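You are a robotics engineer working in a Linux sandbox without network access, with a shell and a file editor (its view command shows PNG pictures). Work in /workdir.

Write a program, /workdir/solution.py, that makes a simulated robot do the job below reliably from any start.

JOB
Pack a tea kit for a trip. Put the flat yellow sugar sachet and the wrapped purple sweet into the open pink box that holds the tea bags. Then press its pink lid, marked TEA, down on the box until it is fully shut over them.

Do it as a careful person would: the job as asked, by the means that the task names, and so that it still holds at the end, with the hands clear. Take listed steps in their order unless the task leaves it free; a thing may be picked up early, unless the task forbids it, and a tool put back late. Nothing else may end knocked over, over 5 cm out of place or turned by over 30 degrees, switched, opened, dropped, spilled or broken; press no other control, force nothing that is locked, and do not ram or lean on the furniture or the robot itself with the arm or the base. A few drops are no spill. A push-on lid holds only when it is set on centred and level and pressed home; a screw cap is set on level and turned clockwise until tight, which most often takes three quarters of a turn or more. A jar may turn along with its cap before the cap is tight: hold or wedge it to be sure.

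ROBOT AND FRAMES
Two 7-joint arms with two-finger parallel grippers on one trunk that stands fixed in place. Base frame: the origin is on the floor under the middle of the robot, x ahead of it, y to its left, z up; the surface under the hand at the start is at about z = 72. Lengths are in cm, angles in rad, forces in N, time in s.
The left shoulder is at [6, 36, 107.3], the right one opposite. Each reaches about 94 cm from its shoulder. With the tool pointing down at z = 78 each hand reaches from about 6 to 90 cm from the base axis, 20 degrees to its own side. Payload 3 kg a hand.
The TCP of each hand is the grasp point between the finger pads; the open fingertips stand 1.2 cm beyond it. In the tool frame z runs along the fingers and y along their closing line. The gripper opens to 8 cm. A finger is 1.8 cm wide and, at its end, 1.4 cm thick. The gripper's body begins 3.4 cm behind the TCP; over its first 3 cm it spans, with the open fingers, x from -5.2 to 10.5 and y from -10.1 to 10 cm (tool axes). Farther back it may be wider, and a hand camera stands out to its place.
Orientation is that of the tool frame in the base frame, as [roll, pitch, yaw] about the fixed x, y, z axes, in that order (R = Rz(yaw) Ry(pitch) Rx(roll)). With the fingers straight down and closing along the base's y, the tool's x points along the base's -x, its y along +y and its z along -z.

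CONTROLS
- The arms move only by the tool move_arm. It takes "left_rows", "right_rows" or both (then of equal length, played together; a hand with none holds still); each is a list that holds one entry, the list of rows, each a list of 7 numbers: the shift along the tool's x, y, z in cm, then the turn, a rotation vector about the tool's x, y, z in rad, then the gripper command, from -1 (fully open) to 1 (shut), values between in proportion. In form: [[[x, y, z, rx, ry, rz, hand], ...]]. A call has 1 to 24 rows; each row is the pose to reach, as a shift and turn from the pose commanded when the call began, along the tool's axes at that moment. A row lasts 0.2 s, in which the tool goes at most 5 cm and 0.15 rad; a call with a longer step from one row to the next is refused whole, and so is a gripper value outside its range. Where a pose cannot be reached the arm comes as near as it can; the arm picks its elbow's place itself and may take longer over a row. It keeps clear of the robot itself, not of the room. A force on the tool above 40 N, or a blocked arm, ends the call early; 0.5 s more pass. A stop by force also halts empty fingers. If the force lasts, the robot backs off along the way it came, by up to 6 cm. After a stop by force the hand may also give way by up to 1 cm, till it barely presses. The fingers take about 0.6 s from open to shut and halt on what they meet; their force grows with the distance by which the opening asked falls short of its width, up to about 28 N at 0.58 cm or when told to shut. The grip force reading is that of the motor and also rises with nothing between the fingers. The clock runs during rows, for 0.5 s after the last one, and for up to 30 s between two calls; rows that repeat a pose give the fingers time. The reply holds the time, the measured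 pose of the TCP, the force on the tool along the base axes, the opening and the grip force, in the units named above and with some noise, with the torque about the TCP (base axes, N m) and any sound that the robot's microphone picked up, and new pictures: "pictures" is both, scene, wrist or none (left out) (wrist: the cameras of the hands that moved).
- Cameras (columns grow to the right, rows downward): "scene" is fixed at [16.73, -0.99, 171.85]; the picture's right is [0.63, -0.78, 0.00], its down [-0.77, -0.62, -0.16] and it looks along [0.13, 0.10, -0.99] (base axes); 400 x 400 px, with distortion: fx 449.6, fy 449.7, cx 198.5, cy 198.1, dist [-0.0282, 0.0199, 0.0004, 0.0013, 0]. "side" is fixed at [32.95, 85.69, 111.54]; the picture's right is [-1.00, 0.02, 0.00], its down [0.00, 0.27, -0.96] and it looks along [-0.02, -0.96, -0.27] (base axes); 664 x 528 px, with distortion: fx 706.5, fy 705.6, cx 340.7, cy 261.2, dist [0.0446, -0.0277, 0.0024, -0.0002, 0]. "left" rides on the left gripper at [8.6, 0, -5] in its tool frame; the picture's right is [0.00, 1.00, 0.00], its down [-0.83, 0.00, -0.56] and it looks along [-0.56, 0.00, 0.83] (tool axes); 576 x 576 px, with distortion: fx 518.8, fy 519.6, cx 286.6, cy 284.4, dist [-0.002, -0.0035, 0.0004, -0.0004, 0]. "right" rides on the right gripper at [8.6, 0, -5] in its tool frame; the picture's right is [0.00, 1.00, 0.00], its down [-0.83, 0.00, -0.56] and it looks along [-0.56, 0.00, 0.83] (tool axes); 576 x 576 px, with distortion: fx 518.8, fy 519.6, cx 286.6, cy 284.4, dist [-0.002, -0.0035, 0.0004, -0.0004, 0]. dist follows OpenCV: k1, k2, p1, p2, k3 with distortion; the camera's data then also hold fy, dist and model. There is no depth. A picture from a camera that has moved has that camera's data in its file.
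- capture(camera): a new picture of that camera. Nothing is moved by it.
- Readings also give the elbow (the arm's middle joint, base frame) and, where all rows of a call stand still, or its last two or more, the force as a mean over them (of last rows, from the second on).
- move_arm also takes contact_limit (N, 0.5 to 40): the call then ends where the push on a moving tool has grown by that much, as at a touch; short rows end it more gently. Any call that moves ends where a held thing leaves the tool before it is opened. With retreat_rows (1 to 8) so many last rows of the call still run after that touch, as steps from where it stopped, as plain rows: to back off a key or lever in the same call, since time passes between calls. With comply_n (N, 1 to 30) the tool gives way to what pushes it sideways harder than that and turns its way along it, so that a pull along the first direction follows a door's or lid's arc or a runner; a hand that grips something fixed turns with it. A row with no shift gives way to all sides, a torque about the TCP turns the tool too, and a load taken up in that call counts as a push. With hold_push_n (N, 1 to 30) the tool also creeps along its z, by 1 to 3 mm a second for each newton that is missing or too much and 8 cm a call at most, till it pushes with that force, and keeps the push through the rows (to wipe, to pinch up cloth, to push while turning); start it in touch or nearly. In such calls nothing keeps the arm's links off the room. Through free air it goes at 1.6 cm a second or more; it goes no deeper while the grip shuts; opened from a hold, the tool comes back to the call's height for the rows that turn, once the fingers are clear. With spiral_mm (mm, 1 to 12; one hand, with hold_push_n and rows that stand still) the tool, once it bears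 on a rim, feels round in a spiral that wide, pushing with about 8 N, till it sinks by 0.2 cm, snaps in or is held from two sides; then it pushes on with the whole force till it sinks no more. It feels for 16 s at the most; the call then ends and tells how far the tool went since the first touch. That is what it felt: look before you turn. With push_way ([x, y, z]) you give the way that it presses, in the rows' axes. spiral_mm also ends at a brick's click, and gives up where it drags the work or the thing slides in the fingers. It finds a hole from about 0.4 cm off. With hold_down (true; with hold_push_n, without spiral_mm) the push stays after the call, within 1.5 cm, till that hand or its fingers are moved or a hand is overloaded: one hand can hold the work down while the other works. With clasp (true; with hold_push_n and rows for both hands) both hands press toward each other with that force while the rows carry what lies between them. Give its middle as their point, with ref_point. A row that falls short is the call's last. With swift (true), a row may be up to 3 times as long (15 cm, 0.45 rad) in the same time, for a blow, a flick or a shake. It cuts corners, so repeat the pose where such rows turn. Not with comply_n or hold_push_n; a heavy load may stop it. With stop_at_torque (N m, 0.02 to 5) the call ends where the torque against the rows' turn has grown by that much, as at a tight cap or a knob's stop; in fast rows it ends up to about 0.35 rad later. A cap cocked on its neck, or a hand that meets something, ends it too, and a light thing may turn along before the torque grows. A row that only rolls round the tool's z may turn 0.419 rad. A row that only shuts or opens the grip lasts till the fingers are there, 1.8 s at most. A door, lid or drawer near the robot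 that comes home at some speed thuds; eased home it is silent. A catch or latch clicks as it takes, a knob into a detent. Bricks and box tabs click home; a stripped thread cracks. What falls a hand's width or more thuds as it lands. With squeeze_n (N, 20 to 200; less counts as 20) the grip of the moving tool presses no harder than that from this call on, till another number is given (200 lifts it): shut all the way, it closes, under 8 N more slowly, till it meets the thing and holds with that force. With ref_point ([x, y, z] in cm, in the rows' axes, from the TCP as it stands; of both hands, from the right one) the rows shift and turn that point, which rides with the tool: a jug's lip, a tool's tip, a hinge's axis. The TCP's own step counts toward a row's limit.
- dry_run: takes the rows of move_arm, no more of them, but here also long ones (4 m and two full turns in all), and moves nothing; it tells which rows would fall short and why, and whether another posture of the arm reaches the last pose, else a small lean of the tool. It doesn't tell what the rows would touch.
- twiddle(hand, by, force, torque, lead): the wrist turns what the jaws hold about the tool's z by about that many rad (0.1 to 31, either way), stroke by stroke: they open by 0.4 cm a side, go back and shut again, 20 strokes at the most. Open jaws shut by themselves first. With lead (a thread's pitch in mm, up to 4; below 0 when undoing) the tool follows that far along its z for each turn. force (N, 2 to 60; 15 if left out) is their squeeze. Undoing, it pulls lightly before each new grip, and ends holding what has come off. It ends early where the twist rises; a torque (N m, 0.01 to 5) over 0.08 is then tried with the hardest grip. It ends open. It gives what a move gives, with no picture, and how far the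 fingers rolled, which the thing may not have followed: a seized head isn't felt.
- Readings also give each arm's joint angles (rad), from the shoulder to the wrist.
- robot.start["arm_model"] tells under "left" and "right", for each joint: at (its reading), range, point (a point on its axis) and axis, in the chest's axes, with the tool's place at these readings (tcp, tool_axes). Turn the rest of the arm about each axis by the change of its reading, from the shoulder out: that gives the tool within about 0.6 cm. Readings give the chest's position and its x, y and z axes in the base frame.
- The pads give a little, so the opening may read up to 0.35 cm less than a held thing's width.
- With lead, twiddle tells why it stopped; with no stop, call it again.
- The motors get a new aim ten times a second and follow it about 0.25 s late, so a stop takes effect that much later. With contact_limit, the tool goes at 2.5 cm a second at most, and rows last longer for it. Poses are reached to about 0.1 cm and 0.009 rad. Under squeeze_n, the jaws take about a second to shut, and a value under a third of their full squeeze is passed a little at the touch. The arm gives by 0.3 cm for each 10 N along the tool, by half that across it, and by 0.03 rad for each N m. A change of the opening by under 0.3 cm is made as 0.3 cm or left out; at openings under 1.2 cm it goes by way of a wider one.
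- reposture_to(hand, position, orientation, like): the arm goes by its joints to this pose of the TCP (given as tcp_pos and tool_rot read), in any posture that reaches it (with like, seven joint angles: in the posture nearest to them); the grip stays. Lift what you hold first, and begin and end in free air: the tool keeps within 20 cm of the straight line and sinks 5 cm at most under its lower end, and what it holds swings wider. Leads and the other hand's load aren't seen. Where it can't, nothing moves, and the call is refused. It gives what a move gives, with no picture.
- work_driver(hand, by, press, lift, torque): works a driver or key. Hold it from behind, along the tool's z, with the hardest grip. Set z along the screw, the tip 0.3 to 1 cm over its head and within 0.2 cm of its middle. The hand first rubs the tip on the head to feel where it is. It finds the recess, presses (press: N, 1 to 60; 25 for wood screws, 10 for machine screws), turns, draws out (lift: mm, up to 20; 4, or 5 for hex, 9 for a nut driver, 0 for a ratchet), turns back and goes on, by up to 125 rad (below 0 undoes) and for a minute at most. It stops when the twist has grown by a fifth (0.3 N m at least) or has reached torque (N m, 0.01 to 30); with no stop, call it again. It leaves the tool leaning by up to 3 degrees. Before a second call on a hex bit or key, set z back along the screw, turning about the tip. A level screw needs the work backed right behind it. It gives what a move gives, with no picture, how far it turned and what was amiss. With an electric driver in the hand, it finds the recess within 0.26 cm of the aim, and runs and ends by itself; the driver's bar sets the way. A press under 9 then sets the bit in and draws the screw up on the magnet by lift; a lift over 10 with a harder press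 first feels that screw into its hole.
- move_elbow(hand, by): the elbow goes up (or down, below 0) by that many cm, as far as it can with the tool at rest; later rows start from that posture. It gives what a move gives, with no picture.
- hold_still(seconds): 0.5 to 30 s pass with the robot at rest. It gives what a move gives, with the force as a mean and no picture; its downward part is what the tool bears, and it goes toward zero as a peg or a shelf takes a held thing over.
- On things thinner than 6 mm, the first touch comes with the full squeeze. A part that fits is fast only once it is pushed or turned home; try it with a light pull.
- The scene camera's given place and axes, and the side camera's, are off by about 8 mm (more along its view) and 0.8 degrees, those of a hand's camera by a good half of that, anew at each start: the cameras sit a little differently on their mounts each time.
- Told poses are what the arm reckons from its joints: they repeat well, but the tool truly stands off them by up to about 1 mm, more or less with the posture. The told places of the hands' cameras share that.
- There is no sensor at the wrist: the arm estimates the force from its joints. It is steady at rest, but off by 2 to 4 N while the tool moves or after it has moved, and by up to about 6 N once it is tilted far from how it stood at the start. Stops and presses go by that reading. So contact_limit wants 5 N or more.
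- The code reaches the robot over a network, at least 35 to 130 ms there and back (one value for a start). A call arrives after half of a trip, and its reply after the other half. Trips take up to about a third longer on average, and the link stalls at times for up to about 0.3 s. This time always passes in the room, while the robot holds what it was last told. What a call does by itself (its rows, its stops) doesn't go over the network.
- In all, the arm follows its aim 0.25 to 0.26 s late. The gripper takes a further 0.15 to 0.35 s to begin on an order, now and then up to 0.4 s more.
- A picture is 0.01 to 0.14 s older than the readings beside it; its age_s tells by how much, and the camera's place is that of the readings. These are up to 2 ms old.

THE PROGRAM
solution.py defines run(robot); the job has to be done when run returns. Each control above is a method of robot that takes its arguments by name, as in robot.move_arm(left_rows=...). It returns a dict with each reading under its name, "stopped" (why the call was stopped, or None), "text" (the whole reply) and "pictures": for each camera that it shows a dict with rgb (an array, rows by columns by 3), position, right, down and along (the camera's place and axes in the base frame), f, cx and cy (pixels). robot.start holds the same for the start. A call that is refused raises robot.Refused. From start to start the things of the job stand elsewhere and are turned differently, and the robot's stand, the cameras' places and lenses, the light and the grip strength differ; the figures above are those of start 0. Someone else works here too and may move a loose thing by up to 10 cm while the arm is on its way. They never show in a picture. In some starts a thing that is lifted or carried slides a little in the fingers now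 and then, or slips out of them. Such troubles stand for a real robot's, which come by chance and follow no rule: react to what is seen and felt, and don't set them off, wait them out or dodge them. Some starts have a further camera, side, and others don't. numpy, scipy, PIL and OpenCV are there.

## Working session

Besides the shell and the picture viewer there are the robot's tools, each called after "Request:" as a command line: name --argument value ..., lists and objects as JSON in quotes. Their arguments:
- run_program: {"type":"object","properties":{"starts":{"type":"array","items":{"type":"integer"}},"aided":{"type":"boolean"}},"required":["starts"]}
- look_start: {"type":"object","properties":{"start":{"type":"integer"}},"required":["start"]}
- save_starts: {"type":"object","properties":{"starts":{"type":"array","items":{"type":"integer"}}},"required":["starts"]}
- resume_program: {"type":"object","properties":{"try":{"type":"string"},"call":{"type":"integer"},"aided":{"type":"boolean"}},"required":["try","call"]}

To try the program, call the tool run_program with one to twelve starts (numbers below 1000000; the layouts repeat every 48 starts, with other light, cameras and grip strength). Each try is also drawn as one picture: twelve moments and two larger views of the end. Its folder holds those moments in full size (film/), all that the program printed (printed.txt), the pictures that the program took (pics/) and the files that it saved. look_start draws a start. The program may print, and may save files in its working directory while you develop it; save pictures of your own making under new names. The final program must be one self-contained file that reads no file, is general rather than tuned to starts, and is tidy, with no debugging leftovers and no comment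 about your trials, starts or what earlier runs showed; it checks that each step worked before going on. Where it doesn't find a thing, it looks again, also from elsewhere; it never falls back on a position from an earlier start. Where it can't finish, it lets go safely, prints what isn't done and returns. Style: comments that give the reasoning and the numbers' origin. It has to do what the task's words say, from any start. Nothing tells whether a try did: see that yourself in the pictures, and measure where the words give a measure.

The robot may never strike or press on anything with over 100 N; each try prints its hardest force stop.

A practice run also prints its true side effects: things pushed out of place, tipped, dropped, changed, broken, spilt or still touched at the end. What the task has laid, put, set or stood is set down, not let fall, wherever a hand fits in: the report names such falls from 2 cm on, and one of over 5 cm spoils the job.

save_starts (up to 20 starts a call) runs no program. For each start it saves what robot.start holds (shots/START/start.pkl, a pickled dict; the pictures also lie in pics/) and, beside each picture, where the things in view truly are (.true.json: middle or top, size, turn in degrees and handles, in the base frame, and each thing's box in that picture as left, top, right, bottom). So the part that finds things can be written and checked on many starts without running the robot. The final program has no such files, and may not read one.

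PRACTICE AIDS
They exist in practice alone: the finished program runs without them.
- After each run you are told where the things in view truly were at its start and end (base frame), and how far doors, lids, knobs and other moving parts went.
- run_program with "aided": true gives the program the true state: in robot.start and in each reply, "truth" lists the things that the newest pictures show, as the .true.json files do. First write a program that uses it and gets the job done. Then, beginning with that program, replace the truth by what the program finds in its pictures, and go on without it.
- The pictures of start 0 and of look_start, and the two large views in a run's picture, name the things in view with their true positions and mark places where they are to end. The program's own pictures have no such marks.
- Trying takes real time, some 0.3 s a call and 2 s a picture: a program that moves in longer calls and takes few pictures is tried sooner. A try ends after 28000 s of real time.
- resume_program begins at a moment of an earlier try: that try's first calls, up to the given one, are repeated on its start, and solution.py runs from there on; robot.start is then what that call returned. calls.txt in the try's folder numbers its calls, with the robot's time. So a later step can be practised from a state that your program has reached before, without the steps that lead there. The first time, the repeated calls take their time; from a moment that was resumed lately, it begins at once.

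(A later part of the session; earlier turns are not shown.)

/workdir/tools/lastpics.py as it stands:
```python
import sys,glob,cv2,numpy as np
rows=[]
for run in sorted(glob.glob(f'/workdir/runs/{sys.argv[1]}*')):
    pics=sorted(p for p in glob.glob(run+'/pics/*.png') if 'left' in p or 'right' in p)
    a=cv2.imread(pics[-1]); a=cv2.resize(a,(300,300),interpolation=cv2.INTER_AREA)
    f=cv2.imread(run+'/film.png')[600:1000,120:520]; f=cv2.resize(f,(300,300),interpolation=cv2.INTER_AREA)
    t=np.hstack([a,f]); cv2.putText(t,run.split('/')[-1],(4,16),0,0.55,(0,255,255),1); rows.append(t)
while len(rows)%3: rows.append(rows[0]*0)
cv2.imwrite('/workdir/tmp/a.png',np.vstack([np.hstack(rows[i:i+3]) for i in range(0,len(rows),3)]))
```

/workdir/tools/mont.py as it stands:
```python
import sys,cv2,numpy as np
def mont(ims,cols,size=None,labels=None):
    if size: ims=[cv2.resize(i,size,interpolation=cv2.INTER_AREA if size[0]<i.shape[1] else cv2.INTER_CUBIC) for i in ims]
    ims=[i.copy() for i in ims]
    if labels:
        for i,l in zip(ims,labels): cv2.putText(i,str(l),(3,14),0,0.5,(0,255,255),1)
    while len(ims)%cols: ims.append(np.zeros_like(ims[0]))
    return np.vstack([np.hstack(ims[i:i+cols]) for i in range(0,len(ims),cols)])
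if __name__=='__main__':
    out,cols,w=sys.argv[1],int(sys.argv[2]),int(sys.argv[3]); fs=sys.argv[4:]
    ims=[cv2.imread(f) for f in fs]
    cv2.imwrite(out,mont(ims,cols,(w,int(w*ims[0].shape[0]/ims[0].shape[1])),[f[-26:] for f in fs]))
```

View /workdir/tmp/b.png

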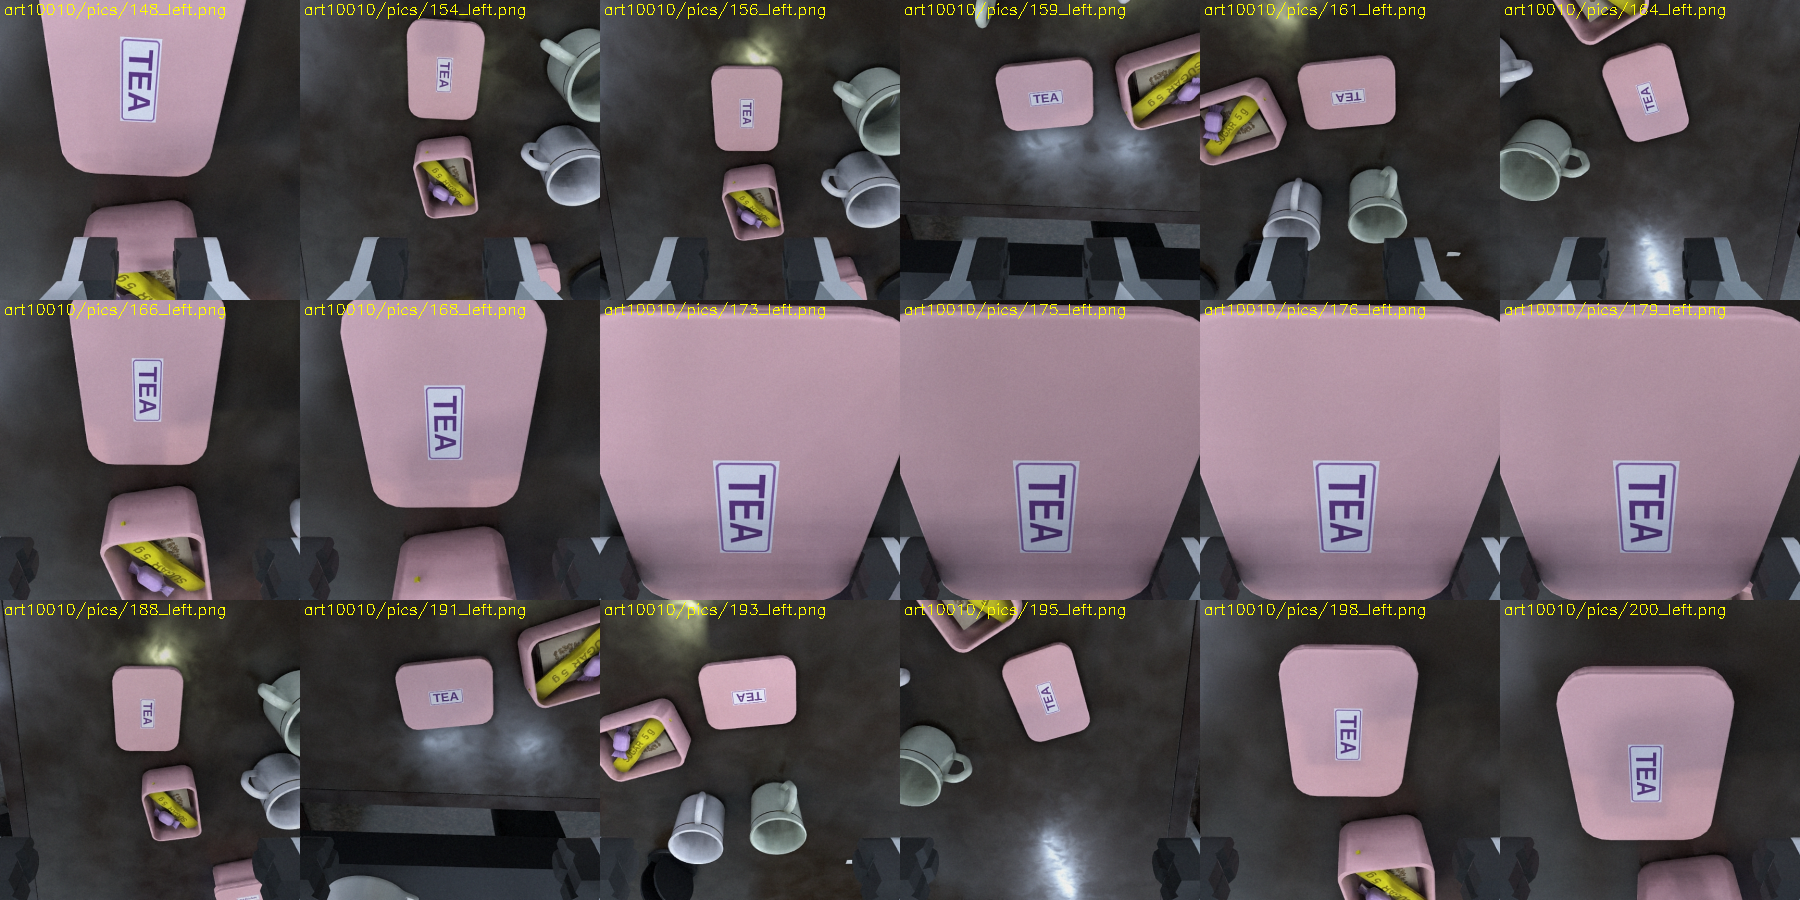

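Request:
run_program --starts '[19019,20020,21021,22022,23023,24024,25025,26026,27027,28028,29029,30030]'

```text
start 19019: the program ran to its end; ended at 254 s after 143 calls; force stops 0; side effects: none; picture: runs/062_start19019/film.png
truly, at the start (base frame, cm): yellow sugar sachet middle [45.0, -10.0, 72.3]; pink tea box top [50.3, 2.3, 72.3], turned -22.0 degrees; wrapped sweet middle [40.8, 17.7, 72.5], turned -24.0 degrees; pink tea box middle [50.3, 2.3, 74.3], turned -22.0 degrees; pink sugar box lid middle [66.5, -5.0, 76.5], turned 28.0 degrees; pink sugar box middle [66.5, -5.0, 74.3], turned 28.0 degrees; tea bag middle [50.3, 2.3, 74.4]; pink tea box lid middle [44.0, 29.0, 72.5], turned -90.0 degrees; sponge middle [62.0, -28.0, 73.6]; water bottle middle [75.0, -31.0, 82.6], turned -90.0 degrees; gold-banded cup middle [59.2, 27.9, 75.5], turned 165.0 degrees; gold-banded cup middle [61.6, 17.6, 75.5], turned 175.0 degrees; kettle base contact middle [86.5, -8.0, 74.6], slid to -0.0 (shut 0.0, open 0.4); black napkin holder middle [77.5, 11.5, 75.7], turned -140.0 degrees; black kettle base middle [86.5, -8.0, 73.2], turned -90.0 degrees
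truly, at the end (base frame, cm): yellow sugar sachet middle [50.5, 2.2, 75.1]; pink tea box top [50.5, 2.2, 72.3], turned -21.0 degrees; wrapped sweet middle [51.7, 0.5, 75.3], turned -143.0 degrees; pink tea box middle [50.5, 2.2, 74.3], turned -21.0 degrees; teaspoon middle [65.0, -46.0, 72.7], turned 3.0 degrees
truly, parts that move: kettle base contact slides from 0 (shut) to 4 (open) mm: -0 at the start, -0 to -0 on the way, -0 at the end
Done: the sachet and the sweet are in the tea box and its lid is shut.

start 20020: the program ran to its end; ended at 246 s after 145 calls; force stops 0; side effects: none; picture: runs/062_start20020/film.png
truly, at the start (base frame, cm): yellow sugar sachet middle [45.0, -15.0, 72.3]; pink tea box top [49.5, 3.5, 72.3], turned 8.0 degrees; wrapped sweet middle [34.0, 0.6, 72.5], turned -119.0 degrees; pink tea box middle [49.5, 3.5, 74.3], turned 8.0 degrees; pink sugar box lid middle [66.5, -10.0, 76.5], turned 28.0 degrees; gold-banded cup middle [59.2, 22.8, 75.5], turned 165.0 degrees; pink sugar box middle [66.5, -10.0, 74.3], turned 28.0 degrees; sponge middle [62.0, -33.0, 73.6]; gold-banded cup middle [61.6, 12.6, 75.5], turned 175.0 degrees; water bottle middle [75.0, -36.0, 82.6], turned -90.0 degrees; tea bag middle [49.5, 3.5, 74.4]; pink tea box lid middle [44.0, 24.0, 72.5], turned -90.0 degrees; small paper scrap middle [75.4, 37.7, 72.1], its own corners [[74.9, 38.8, 72.1], [74.9, 36.6, 72.1], [75.9, 36.6, 72.1], [75.9, 38.8, 72.0]], 100% lying open; black napkin holder middle [77.5, 6.5, 75.7], turned -140.0 degrees; kettle base contact middle [86.5, -13.0, 74.6], slid to -0.0 (shut 0.0, open 0.4); black kettle base middle [86.5, -13.0, 73.2], turned -90.0 degrees
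truly, at the end (base frame, cm): yellow sugar sachet middle [49.5, 3.2, 75.2]; wrapped sweet middle [47.4, 4.1, 75.2], turned -101.0 degrees; pink tea box middle [49.6, 3.2, 74.3], turned 8.0 degrees; teaspoon middle [65.0, -51.0, 72.7], turned 3.0 degrees; sponge middle [62.0, -33.0, 73.6]
truly, parts that move: kettle base contact slides from 0 (shut) to 4 (open) mm: -0 at the start, -0 to -0 on the way, -0 at the end
Done: the sachet and the sweet are in the tea box and its lid is shut.

start 21021: the program ran to its end; ended at 251 s after 140 calls; force stops 0; side effects: none; picture: runs/062_start21021/film.png
truly, at the start (base frame, cm): yellow sugar sachet middle [40.0, -5.0, 72.3]; pink tea box top [44.8, 16.4, 72.3], turned -74.0 degrees; wrapped sweet middle [26.6, -17.7, 72.5], turned 151.0 degrees; pink tea box middle [44.8, 16.4, 74.3], turned -74.0 degrees; lid middle [70.0, -26.0, 93.0], turned -90.0 degrees; gold-banded cup middle [54.2, 32.9, 75.5], turned 165.0 degrees; gold-banded cup middle [56.6, 22.6, 75.5], turned 175.0 degrees; water bottle middle [70.0, -26.0, 82.6], turned -90.0 degrees; pink tea box lid middle [39.0, 34.0, 72.5], turned -90.0 degrees; pink sugar box lid middle [61.5, 0.0, 76.5], turned 28.0 degrees; small paper scrap middle [70.4, 47.7, 72.1], its own corners [[69.9, 48.8, 72.1], [69.9, 46.6, 72.1], [70.9, 46.6, 72.1], [70.9, 48.8, 72.0]], 100% lying open; sponge middle [57.0, -23.0, 73.6]; tea bag middle [44.8, 16.4, 74.4]; pink sugar box middle [61.5, 0.0, 74.3], turned 28.0 degrees; black napkin holder middle [72.5, 16.5, 75.7], turned -140.0 degrees; teaspoon middle [59.0, -36.0, 72.7], turned -1.0 degrees
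truly, at the end (base frame, cm): yellow sugar sachet middle [44.5, 16.3, 75.1]; pink tea box top [44.5, 16.3, 72.3], turned -74.0 degrees; wrapped sweet middle [44.0, 14.1, 75.3], turned 164.0 degrees; pink tea box middle [44.5, 16.3, 74.3], turned -74.0 degrees; gold-banded cup middle [54.2, 32.9, 75.5], turned 165.0 degrees; teaspoon middle [60.0, -41.0, 72.7], turned 3.0 degrees; teaspoon middle [59.0, -36.0, 72.7], turned -1.0 degrees
truly, parts that move: kettle base contact slides from 0 (shut) to 4 (open) mm: -0 at the start, -0 to -0 on the way, -0 at the end
Done: the sachet and the sweet are in the tea box and its lid is shut.

start 22022: the program ran to its end; ended at 323 s after 182 calls; force stops 0; side effects: none; picture: runs/062_start22022/film.png
truly, at the start (base frame, cm): yellow sugar sachet middle [40.0, -15.0, 72.3]; pink tea box top [27.2, 14.9, 72.3], turned -137.0 degrees; wrapped sweet middle [29.9, -27.1, 72.5], turned -24.0 degrees; pink tea box middle [27.2, 14.9, 74.3], turned -137.0 degrees; pink sugar box lid middle [61.5, -10.0, 76.5], turned 28.0 degrees; pink sugar box middle [61.5, -10.0, 74.3], turned 28.0 degrees; sponge middle [57.0, -33.0, 73.6]; gold-banded cup middle [56.6, 12.6, 75.5], turned 175.0 degrees; gold-banded cup middle [54.2, 22.8, 75.5], turned 165.0 degrees; water bottle middle [70.0, -36.0, 82.6], turned -90.0 degrees; black napkin holder middle [72.5, 6.5, 75.7], turned -140.0 degrees; kettle base contact middle [81.5, -13.0, 74.6], slid to -0.0 (shut 0.0, open 0.4); pink tea box lid middle [39.0, 24.0, 72.5], turned -90.0 degrees; black kettle base middle [81.5, -13.0, 73.2], turned -90.0 degrees; small paper scrap middle [70.4, 37.7, 72.1], its own corners [[69.9, 38.8, 72.1], [69.9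, 36.6, 72.1], [70.9, 36.6, 72.1], [70.9, 38.8, 72.0]], 100% lying open; tea bag middle [27.2, 14.9, 74.4]
truly, at the end (base frame, cm): yellow sugar sachet middle [27.2, 14.8, 75.1]; pink tea box top [27.2, 14.8, 72.3], turned -137.0 degrees; wrapped sweet middle [25.3, 14.5, 75.4], turned -81.0 degrees; pink tea box middle [27.2, 14.8, 74.3], turned -137.0 degrees; teaspoon middle [60.0, -51.0, 72.7], turned 3.0 degrees; teaspoon middle [59.0, -46.0, 72.7], turned -1.0 degrees; lid middle [70.0, -36.0, 93.0], turned -90.0 degrees; sponge middle [57.0, -33.0, 73.6]; water bottle middle [70.0, -36.0, 82.6], turned -90.0 degrees
truly, parts that move: kettle base contact slides from 0 (shut) to 4 (open) mm: -0 at the start, -0 to -0 on the way, -0 at the end
Setback: the sweet has to be laid down and taken anew.
Done: the sachet and the sweet are in the tea box and its lid is shut.

start 23023: the program ran to its end; ended at 294 s after 165 calls; force stops 0; side effects: none; picture: runs/062_start23023/film.png
truly, at the start (base frame, cm): yellow sugar sachet middle [35.0, -15.0, 72.3]; pink tea box top [35.5, 10.2, 72.3], turned -132.0 degrees; wrapped sweet middle [28.1, -22.5, 72.5], turned 137.0 degrees; pink tea box middle [35.5, 10.2, 74.3], turned -132.0 degrees; gold-banded cup middle [49.2, 22.8, 75.5], turned 165.0 degrees; water bottle middle [65.0, -36.0, 82.6], turned -90.0 degrees; pink sugar box lid middle [56.5, -10.0, 76.5], turned 28.0 degrees; kettle base contact middle [76.5, -13.0, 74.6], slid to -0.0 (shut 0.0, open 0.4); black kettle base middle [76.5, -13.0, 73.2], turned -90.0 degrees; gold-banded cup middle [51.6, 12.6, 75.5], turned 175.0 degrees; pink sugar box middle [56.5, -10.0, 74.3], turned 28.0 degrees; small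 paper scrap middle [65.4, 37.7, 72.1], its own corners [[64.9, 38.8, 72.1], [64.9, 36.6, 72.1], [65.9, 36.6, 72.1], [65.9, 38.8, 72.0]], 100% lying open; pink tea box lid middle [34.0, 24.0, 72.5], turned -90.0 degrees; black kettle base cord middle [77.4, -34.6, 72.9]; sponge middle [52.0, -33.0, 73.6]; tea bag middle [35.5, 10.2, 74.4]
truly, at the end (base frame, cm): yellow sugar sachet middle [35.4, 10.1, 75.0]; pink tea box top [35.5, 10.1, 72.3], turned -132.0 degrees; wrapped sweet middle [33.4, 9.5, 75.3], turned 108.0 degrees; pink tea box middle [35.5, 10.1, 74.3], turned -132.0 degrees; teaspoon middle [55.0, -51.0, 72.7], turned 3.0 degrees; teaspoon middle [54.0, -46.0, 72.7], turned -1.0 degrees; water bottle middle [65.0, -36.0, 82.6], turned -90.0 degrees; sponge middle [52.0, -33.0, 73.6]; small paper scrap middle [65.4, 37.7, 72.1], its own corners [[64.9, 38.8, 72.1], [64.9, 36.6, 72.1], [65.9, 36.6, 72.1], [65.9, 38.8, 72.0]], 100% lying open
truly, parts that move: kettle base contact slides from 0 (shut) to 4 (open) mm: -0 at the start, -0 to -0 on the way, -0 at the end
Done: the sachet and the sweet are in the tea box and its lid is shut.

start 24024: the program ran to its end; ended at 293 s after 172 calls; force stops 0; side effects: none; picture: runs/062_start24024/film.png
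truly, at the start (base frame, cm): yellow sugar sachet middle [40.0, -15.0, 72.3]; pink tea box top [30.7, 5.0, 72.3], turned 122.0 degrees; wrapped sweet middle [50.6, -16.7, 72.5], turned 57.0 degrees; pink tea box middle [30.7, 5.0, 74.3], turned 122.0 degrees; lid middle [70.0, -36.0, 93.0], turned -90.0 degrees; gold-banded cup middle [54.2, 22.8, 75.5], turned 165.0 degrees; water bottle middle [70.0, -36.0, 82.6], turned -90.0 degrees; gold-banded cup middle [56.6, 12.6, 75.5], turned 175.0 degrees; pink sugar box lid middle [61.5, -10.0, 76.5], turned 28.0 degrees; sponge middle [57.0, -33.0, 73.6]; pink sugar box middle [61.5, -10.0, 74.3], turned 28.0 degrees; pink tea box lid middle [39.0, 24.0, 72.5], turned -90.0 degrees; black napkin holder middle [72.5, 6.5, 75.7], turned -140.0 degrees; small paper scrap middle [70.4, 37.7, 72.1], its own corners [[69.9, 38.8, 72.1], [69.9, 36.6, 72.1], [70.9, 36.6, 72.1], [70.9, 38.8, 72.0]], 100% lying open; teaspoon middle [59.0, -46.0, 72.7], turned -1.0 degrees; kettle base contact middle [81.5, -13.0, 74.6], slid to -0.0 (shut 0.0, open 0.4)
truly, at the end (base frame, cm): yellow sugar sachet middle [30.7, 4.9, 75.1]; pink tea box top [30.7, 4.9, 72.3], turned 122.0 degrees; wrapped sweet middle [30.6, 2.9, 75.4], turned -4.0 degrees; pink tea box middle [30.7, 4.9, 74.3], turned 122.0 degrees; teaspoon middle [60.0, -51.0, 72.7], turned 3.0 degrees; teaspoon middle [59.0, -46.0, 72.7], turned -1.0 degrees; lid middle [70.0, -36.0, 93.0], turned -90.0 degrees; sponge middle [57.0, -33.0, 73.6]; water bottle middle [70.0, -36.0, 82.6], turned -90.0 degrees
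truly, parts that move: kettle base contact slides from 0 (shut) to 4 (open) mm: -0 at the start, -0 to -0 on the way, -0 at the end
Setback: the left arm was stopped: stopped in row 4 (left hand): the held thing left the tool; the commanded pose is now the measured one.
Done: the sachet and the sweet are in the tea box and its lid is shut.

start 25025: the program ran to its end; ended at 257 s after 156 calls; force stops 0; side effects: none; picture: runs/062_start25025/film.png
truly, at the start (base frame, cm): yellow sugar sachet middle [40.0, -10.0, 72.3]; pink tea box top [28.9, -0.9, 72.3], turned -128.0 degrees; wrapped sweet middle [29.8, 12.6, 72.5], turned -76.0 degrees; pink tea box middle [28.9, -0.9, 74.3], turned -128.0 degrees; lid middle [70.0, -31.0, 93.0], turned -90.0 degrees; pink sugar box lid middle [61.5, -5.0, 76.5], turned 28.0 degrees; gold-banded cup middle [54.2, 27.9, 75.5], turned 165.0 degrees; water bottle middle [70.0, -31.0, 82.6], turned -90.0 degrees; pink sugar box middle [61.5, -5.0, 74.3], turned 28.0 degrees; kettle base contact middle [81.5, -8.0, 74.6], slid to -0.0 (shut 0.0, open 0.4); gold-banded cup middle [56.6, 17.6, 75.5], turned 175.0 degrees; black kettle base middle [81.5, -8.0, 73.2], turned -90.0 degrees; sponge middle [57.0, -28.0, 73.6]; black napkin holder middle [72.5, 11.5, 75.7], turned -140.0 degrees; pink tea box lid middle [39.0, 29.0, 72.5], turned -90.0 degrees; small paper scrap middle [70.4, 42.7, 72.1], its own corners [[69.9, 43.8, 72.1], [69.9, 41.6, 72.1], [70.9, 41.6, 72.1], [70.9, 43.8, 72.0]], 100% lying open
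truly, at the end (base frame, cm): yellow sugar sachet middle [28.8, -0.9, 75.0]; pink tea box top [28.9, -0.9, 72.3], turned -128.0 degrees; wrapped sweet middle [27.0, -1.4, 75.4], turned -65.0 degrees; pink tea box middle [28.9, -0.9, 74.3], turned -128.0 degrees; teaspoon middle [60.0, -46.0, 72.7], turned 3.0 degrees; teaspoon middle [59.0, -41.0, 72.7], turned -1.0 degrees; lid middle [70.0, -31.0, 93.0], turned -90.0 degrees; gold-banded cup middle [54.2, 27.9, 75.5], turned 165.0 degrees
truly, parts that move: kettle base contact slides from 0 (shut) to 4 (open) mm: -0 at the start, -0 to -0 on the way, -0 at the end
Done: the sachet and the sweet are in the tea box and its lid is shut.

start 26026: the program ran to its end; ended at 245 s after 140 calls; force stops 0; side effects: none; picture: runs/062_start26026/film.png
truly, at the start (base frame, cm): yellow sugar sachet middle [40.0, -10.0, 72.3]; pink tea box top [27.3, 21.0, 72.3], turned -162.0 degrees; wrapped sweet middle [53.2, 9.8, 72.5], turned 24.0 degrees; pink tea box middle [27.3, 21.0, 74.3], turned -162.0 degrees; pink sugar box lid middle [61.5, -5.0, 76.5], turned 28.0 degrees; pink tea box lid middle [39.0, 29.0, 72.5], turned -90.0 degrees; gold-banded cup middle [54.2, 27.8, 75.5], turned 165.0 degrees; pink sugar box middle [61.5, -5.0, 74.3], turned 28.0 degrees; black napkin holder middle [72.5, 11.5, 75.7], turned -140.0 degrees; gold-banded cup middle [56.6, 17.6, 75.5], turned 175.0 degrees; kettle base contact middle [81.5, -8.0, 74.6], slid to -0.0 (shut 0.0, open 0.4); tea bag middle [27.3, 21.0, 74.4]; small paper scrap middle [70.4, 42.7, 72.1], its own corners [[69.9, 43.8, 72.1], [69.9, 41.6, 72.1], [70.9, 41.6, 72.1], [70.9, 43.8, 72.0]], 100% lying open; black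 kettle base middle [81.5, -8.0, 73.2], turned -90.0 degrees
truly, at the end (base frame, cm): yellow sugar sachet middle [27.3, 21.0, 75.1]; pink tea box top [27.3, 21.0, 72.3], turned -162.0 degrees; wrapped sweet middle [25.4, 21.6, 75.4], turned 79.0 degrees; pink tea box middle [27.3, 21.0, 74.3], turned -162.0 degrees; teaspoon middle [60.0, -46.0, 72.7], turned 3.0 degrees; teaspoon middle [59.0, -41.0, 72.7], turned -1.0 degrees; gold-banded cup middle [54.2, 27.8, 75.5], turned 165.0 degrees
truly, parts that move: kettle base contact slides from 0 (shut) to 4 (open) mm: -0 at the start, -0 to -0 on the way, -0 at the end
Done: the sachet and the sweet are in the tea box and its lid is shut.

start 27027: the program ran to its end; ended at 292 s after 166 calls; force stops 0; side effects: none; picture: runs/062_start27027/film.png
truly, at the start (base frame, cm): yellow sugar sachet middle [45.0, -15.0, 72.3]; pink tea box top [42.0, 12.4, 72.3], turned 91.0 degrees; wrapped sweet middle [30.5, 1.4, 72.5], turned -33.0 degrees; pink tea box middle [42.0, 12.4, 74.3], turned 91.0 degrees; pink sugar box lid middle [66.5, -10.0, 76.5], turned 28.0 degrees; gold-banded cup middle [59.2, 22.8, 75.5], turned 165.0 degrees; pink sugar box middle [66.5, -10.0, 74.3], turned 28.0 degrees; water bottle middle [75.0, -36.0, 82.6], turned -90.0 degrees; sponge middle [62.0, -33.0, 73.6]; pink tea box lid middle [44.0, 24.0, 72.5], turned -90.0 degrees; small paper scrap middle [75.4, 37.7, 72.1], its own corners [[74.9, 38.8, 72.1], [74.9, 36.6, 72.1], [75.9, 36.6, 72.1], [75.9, 38.8, 72.0]], 100% lying open; gold-banded cup middle [61.6, 12.6, 75.5], turned 175.0 degrees; kettle base contact middle [86.5, -13.0, 74.6], slid to -0.0 (shut 0.0, open 0.4); tea bag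 middle [42.0, 12.4, 74.4]; black kettle base middle [86.5, -13.0, 73.2], turned -90.0 degrees; tea bag middle [42.0, 12.4, 73.6]
truly, at the end (base frame, cm): yellow sugar sachet middle [42.0, 12.3, 75.0]; pink tea box top [42.0, 12.4, 72.3], turned 91.0 degrees; wrapped sweet middle [40.9, 10.6, 75.3], turned -23.0 degrees; pink tea box middle [42.0, 12.4, 74.3], turned 91.0 degrees; teaspoon middle [65.0, -51.0, 72.7], turned 3.0 degrees; teaspoon middle [64.0, -46.0, 72.7], turned -1.0 degrees; lid middle [75.0, -36.0, 93.0], turned -90.0 degrees; sponge middle [62.0, -33.0, 73.6]
truly, parts that move: kettle base contact slides from 0 (shut) to 4 (open) mm: -0 at the start, -0 to -0 on the way, -0 at the end
Setback: the lid in view belongs to another box.
Done: the sachet and the sweet are in the tea box and its lid is shut.

start 28028: the program ran to its end; ended at 277 s after 165 calls; force stops 0; side effects: none; picture: runs/062_start28028/film.png
truly, at the start (base frame, cm): yellow sugar sachet middle [45.0, -15.0, 72.3]; pink tea box top [50.3, -5.1, 72.3], turned -164.0 degrees; wrapped sweet middle [31.5, -10.2, 72.5], turned -24.0 degrees; pink tea box middle [50.3, -5.1, 74.3], turned -164.0 degrees; lid middle [75.0, -36.0, 93.0], turned -90.0 degrees; water bottle middle [75.0, -36.0, 82.6], turned -90.0 degrees; sponge middle [62.0, -33.0, 73.6]; gold-banded cup middle [59.2, 22.9, 75.5], turned 165.0 degrees; gold-banded cup middle [61.6, 12.6, 75.5], turned 175.0 degrees; pink sugar box lid middle [66.5, -10.0, 76.5], turned 28.0 degrees; teaspoon middle [64.0, -46.0, 72.7], turned -1.0 degrees; pink tea box lid middle [44.0, 24.0, 72.5], turned -90.0 degrees; pink sugar box middle [66.5, -10.0, 74.3], turned 28.0 degrees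; teaspoon middle [65.0, -51.0, 72.7], turned 3.0 degrees; tea bag middle [50.3, -5.1, 74.4]; tea bag middle [50.3, -5.1, 73.6]
truly, at the end (base frame, cm): yellow sugar sachet middle [50.2, -4.8, 75.0]; pink tea box top [50.3, -4.8, 72.3], turned -165.0 degrees; wrapped sweet middle [48.3, -4.2, 75.4], turned -109.0 degrees; pink tea box middle [50.3, -4.8, 74.3], turned -165.0 degrees; teaspoon middle [65.0, -51.0, 72.7], turned 3.0 degrees; teaspoon middle [64.0, -46.0, 72.7], turned -1.0 degrees; sponge middle [62.0, -33.0, 73.6]
truly, parts that move: kettle base contact slides from 0 (shut) to 4 (open) mm: -0 at the start, -0 to -0 on the way, -0 at the end
Setback: the left arm was stopped: stopped in row 2 (left hand): the held thing left the tool; the commanded pose is now the measured one.
Done: the sachet and the sweet are in the tea box and its lid is shut.

start 29029: the program ran to its end; ended at 239 s after 141 calls; force stops 0; side effects: none; picture: runs/062_start29029/film.png
truly, at the start (base frame, cm): yellow sugar sachet middle [40.0, -5.0, 72.3]; pink tea box top [28.0, 0.1, 72.3], turned 176.0 degrees; wrapped sweet middle [49.5, -4.7, 72.5], turned -72.0 degrees; pink tea box middle [28.0, 0.1, 74.3], turned 176.0 degrees; lid middle [70.0, -26.0, 93.0], turned -90.0 degrees; water bottle middle [70.0, -26.0, 82.6], turned -90.0 degrees; pink sugar box lid middle [61.5, 0.0, 76.5], turned 28.0 degrees; sponge middle [57.0, -23.0, 73.6]; gold-banded cup middle [54.2, 32.8, 75.5], turned 165.0 degrees; pink sugar box middle [61.5, 0.0, 74.3], turned 28.0 degrees; gold-banded cup middle [56.6, 22.6, 75.5], turned 175.0 degrees; teaspoon middle [59.0, -36.0, 72.7], turned -1.0 degrees; pink tea box lid middle [39.0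, 34.0, 72.5], turned -90.0 degrees; kettle base contact middle [81.5, -3.0, 74.6], slid to -0.0 (shut 0.0, open 0.4); black kettle base cord middle [82.4, -24.6, 72.9]; black kettle base middle [81.5, -3.0, 73.2], turned -90.0 degrees
truly, at the end (base frame, cm): yellow sugar sachet middle [28.0, 0.3, 75.1]; pink tea box top [28.0, 0.3, 72.3], turned 176.0 degrees; wrapped sweet middle [26.4, 1.6, 75.3], turned -121.0 degrees; pink tea box middle [28.0, 0.3, 74.3], turned 176.0 degrees; gold-banded cup middle [54.2, 32.8, 75.5], turned 165.0 degrees; teaspoon middle [60.0, -41.0, 72.7], turned 3.0 degrees; teaspoon middle [59.0, -36.0, 72.7], turned -1.0 degrees; small paper scrap middle [70.4, 47.7, 72.1], its own corners [[69.9, 48.8, 72.1], [69.9, 46.6, 72.1], [70.9, 46.6, 72.1], [70.9, 48.8, 72.0]], 100% lying open
truly, parts that move: kettle base contact slides from 0 (shut) to 4 (open) mm: -0 at the start, -0 to -0 on the way, -0 at the end
Done: the sachet and the sweet are in the tea box and its lid is shut.

start 30030: the program ran to its end; ended at 272 s after 156 calls; force stops 0; side effects: none; picture: runs/062_start30030/film.png
truly, at the start (base frame, cm): yellow sugar sachet middle [35.0, -15.0, 72.3]; pink tea box top [38.5, 5.5, 72.3], turned -70.0 degrees; wrapped sweet middle [27.3, -12.3, 72.5], turned -94.0 degrees; pink tea box middle [38.5, 5.5, 74.3], turned -70.0 degrees; gold-banded cup middle [49.2, 22.9, 75.5], turned 165.0 degrees; gold-banded cup middle [51.6, 12.6, 75.5], turned 175.0 degrees; pink sugar box lid middle [56.5, -10.0, 76.5], turned 28.0 degrees; water bottle middle [65.0, -36.0, 82.6], turned -90.0 degrees; kettle base contact middle [76.5, -13.0, 74.6], slid to -0.0 (shut 0.0, open 0.4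); pink sugar box middle [56.5, -10.0, 74.3], turned 28.0 degrees; black kettle base middle [76.5, -13.0, 73.2], turned -90.0 degrees; tea bag middle [38.5, 5.5, 74.4]; pink tea box lid middle [34.0, 24.0, 72.5], turned -90.0 degrees; tea bag middle [38.5, 5.5, 73.6]; black napkin holder middle [67.5, 6.5, 75.7], turned -140.0 degrees; sponge middle [52.0, -33.0, 73.6]
truly, at the end (base frame, cm): yellow sugar sachet middle [38.7, 5.4, 75.1]; pink tea box top [38.6, 5.5, 72.3], turned -70.0 degrees; wrapped sweet middle [38.2, 3.5, 75.4], turned -12.0 degrees; pink tea box middle [38.6, 5.5, 74.3], turned -70.0 degrees; teaspoon middle [55.0, -51.0, 72.7], turned 3.0 degrees; teaspoon middle [54.0, -46.0, 72.7], turned -1.0 degrees; sponge middle [52.0, -33.0, 73.6]
truly, parts that move: kettle base contact slides from 0 (shut) to 4 (open) mm: -0 at the start, -0 to -0 on the way, -0 at the end
Done: the sachet and the sweet are in the tea box and its lid is shut.
```

```bash
cd /workdir && python3 tools/lastpics.py 062 && for d in runs/062_*; do echo "$d: $(tail -11 $d/calls.txt | awk '{printf "%s ", $2}')"; done; for s in 27027 24024 28028; do ls runs/062_start$s/pics | grep png | tr '\n' ' '; echo; done
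```

```text
runs/062_start19019: 232.7 237.7 238.4 243.1 244.8 245.8 247.2 248.0 248.8 250.6 254.2 
runs/062_start20020: 225.0 229.8 230.5 235.2 236.2 237.2 238.3 239.1 239.8 241.6 245.5 
runs/062_start21021: 229.3 234.7 235.5 239.8 240.9 242.2 243.4 244.3 245.1 247.0 250.6 
runs/062_start22022: 301.3 306.6 307.4 311.3 312.5 313.6 314.8 315.6 316.4 318.0 323.2 
runs/062_start23023: 271.2 276.1 276.9 281.6 282.8 284.0 285.3 286.1 287.0 288.9 293.7 
runs/062_start24024: 273.3 278.4 279.1 282.2 283.3 284.5 285.7 286.5 287.2 289.1 292.8 
runs/062_start25025: 236.2 240.8 241.6 245.5 246.6 247.8 248.9 249.7 250.4 252.0 256.7 
runs/062_start26026: 224.7 228.9 229.7 234.9 236.1 237.1 238.2 239.0 239.8 241.4 245.4 
runs/062_start27027: 271.0 275.7 276.4 281.6 282.6 283.5 284.7 285.4 286.2 287.8 292.0 
runs/062_start28028: 255.4 260.7 261.4 266.4 267.4 268.6 269.8 270.6 271.4 273.1 276.6 
runs/062_start29029: 219.2 224.2 225.0 228.3 229.5 230.5 231.8 232.6 233.4 235.3 239.0 
runs/062_start30030: 251.0 255.7 256.5 261.3 262.4 263.6 264.8 265.6 266.3 268.2 272.2 
000_left.png 000_right.png 000_scene.png 000_side.png 003_scene.png 005_left.png 008_left.png 010_left.png 013_left.png 015_left.png 018_left.png 020_left.png 024_left.png 027_left.png 030_left.png 032_left.png 036_left.png 038_left.png 049_left.png 051_left.png 055_left.png 058_left.png 062_left.png 068_left.png 070_left.png 073_left.png 075_left.png 078_left.png 080_left.png 083_left.png 085_left.png 089_left.png 091_left.png 096_left.png 098_left.png 102_left.png 104_left.png 107_left.png 113_left.png 116_left.png 118_left.png 121_left.png 125_right.png 128_right.png 130_right.png 132_right.png 135_right.png 137_right.png 141_right.png 143_right.png 145_right.png 148_right.png 150_right.png 154_scene.png 156_right.png 158_right.png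 160_right.png 163_right.png 165_right.png 167_right.png 170_right.png 172_right.png 176_right.png 178_right.png 182_right.png 184_right.png 186_right.png 188_right.png 195_right.png 
000_left.png 000_right.png 000_scene.png 000_side.png 006_scene.png 008_left.png 011_left.png 013_left.png 016_left.png 018_left.png 021_left.png 023_left.png 027_left.png 030_left.png 033_left.png 035_left.png 039_left.png 041_left.png 052_left.png 055_left.png 059_left.png 061_left.png 065_left.png 071_left.png 073_left.png 076_left.png 078_left.png 081_left.png 083_left.png 086_left.png 088_left.png 092_left.png 094_left.png 099_left.png 101_left.png 105_left.png 107_left.png 114_left.png 120_left.png 122_left.png 125_left.png 127_left.png 129_left.png 132_left.png 134_left.png 136_left.png 140_left.png 143_left.png 147_left.png 149_left.png 153_left.png 159_left.png 161_left.png 164_left.png 166_left.png 168_left.png 171_left.png 173_left.png 177_left.png 179_left.png 183_left.png 185_left.png 192_left.png 195_left.png 201_left.png 
000_left.png 000_right.png 000_scene.png 000_side.png 003_scene.png 005_left.png 008_left.png 010_left.png 013_left.png 015_left.png 018_left.png 020_left.png 024_left.png 027_left.png 030_left.png 032_left.png 036_left.png 038_left.png 049_left.png 051_left.png 055_left.png 057_left.png 061_left.png 067_left.png 070_left.png 073_left.png 075_left.png 078_left.png 080_left.png 083_left.png 085_left.png 089_left.png 091_left.png 096_left.png 098_left.png 102_left.png 104_left.png 108_left.png 114_left.png 116_left.png 119_left.png 121_left.png 124_left.png 126_left.png 129_left.png 131_left.png 135_left.png 137_left.png 142_left.png 144_left.png 146_left.png 153_left.png 155_left.png 157_left.png 160_left.png 163_left.png 165_left.png 170_left.png 172_left.png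 176_left.png 178_left.png 185_left.png 188_left.png 194_left.png 
```

View /workdir/tmp/a.png

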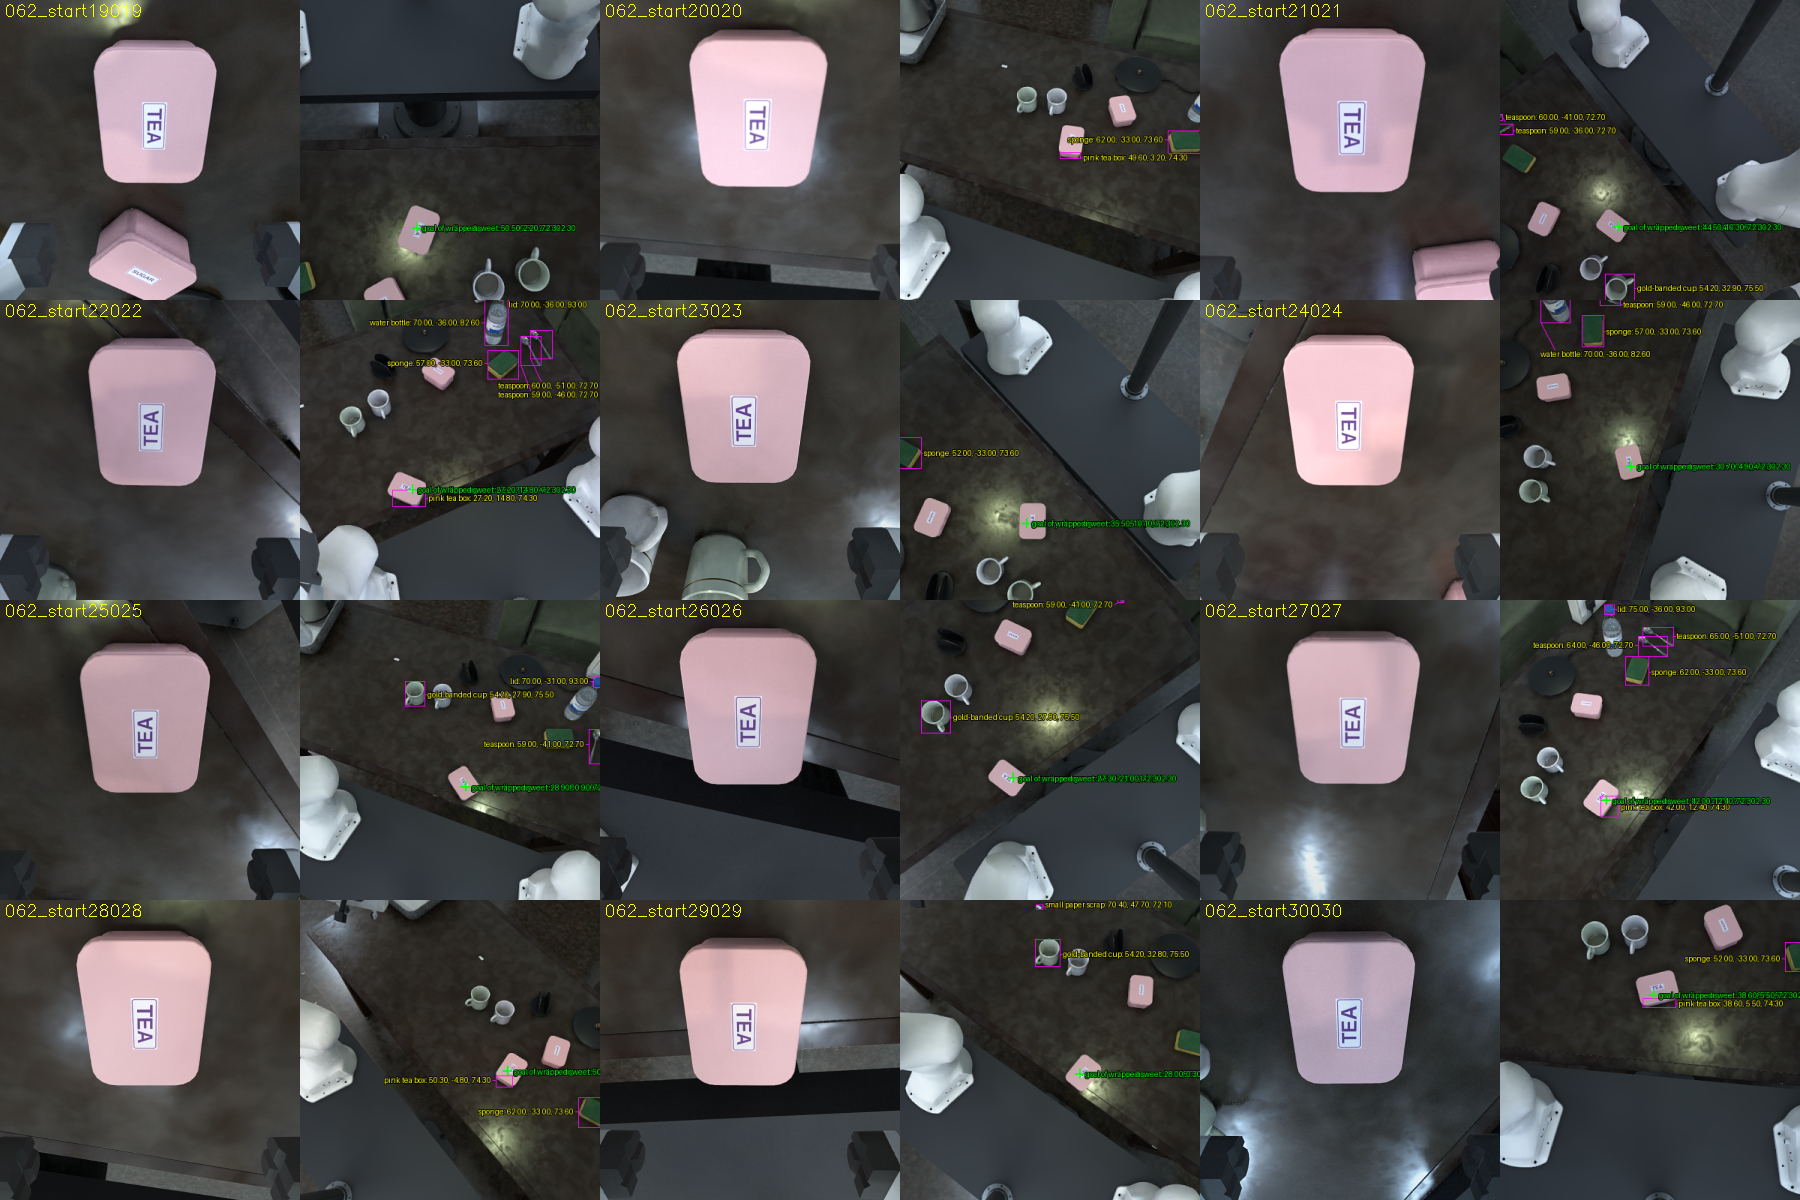

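```bash
cd /workdir && python3 tools/mont.py tmp/b.png 6 300 $(for n in 101 105 107 114 120 122; do echo runs/062_start24024/pics/${n}_left.png; done) $(for n in 137 142 144 146 153 155; do echo runs/062_start28028/pics/${n}_left.png; done) runs/062_start27027/pics/003_scene.png $(for n in 125 143 145 156 158; do echo runs/062_start27027/pics/${n}_right.png; done)
```

```text
(no output)
```

View /workdir/tmp/b.png

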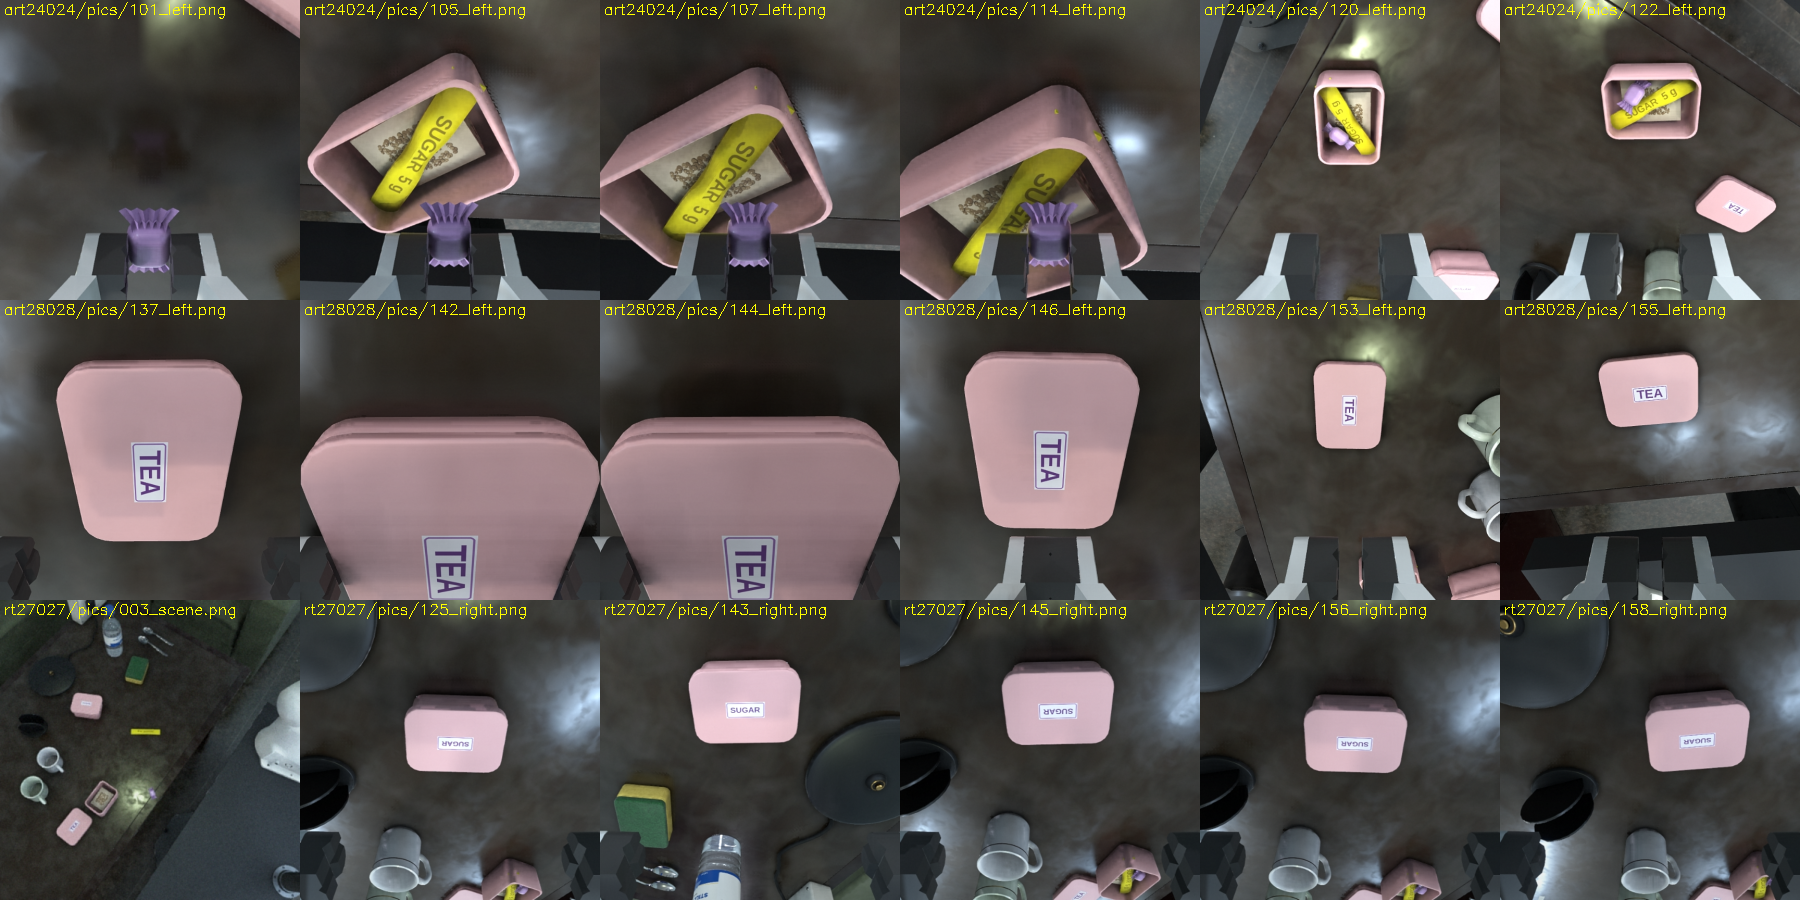

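```bash
cd /workdir && python3 tools/mont.py tmp/b.png 6 300 $(for n in 143 147 149 153 159 161; do echo runs/062_start24024/pics/${n}_left.png; done)
```

```text
(no output)
```

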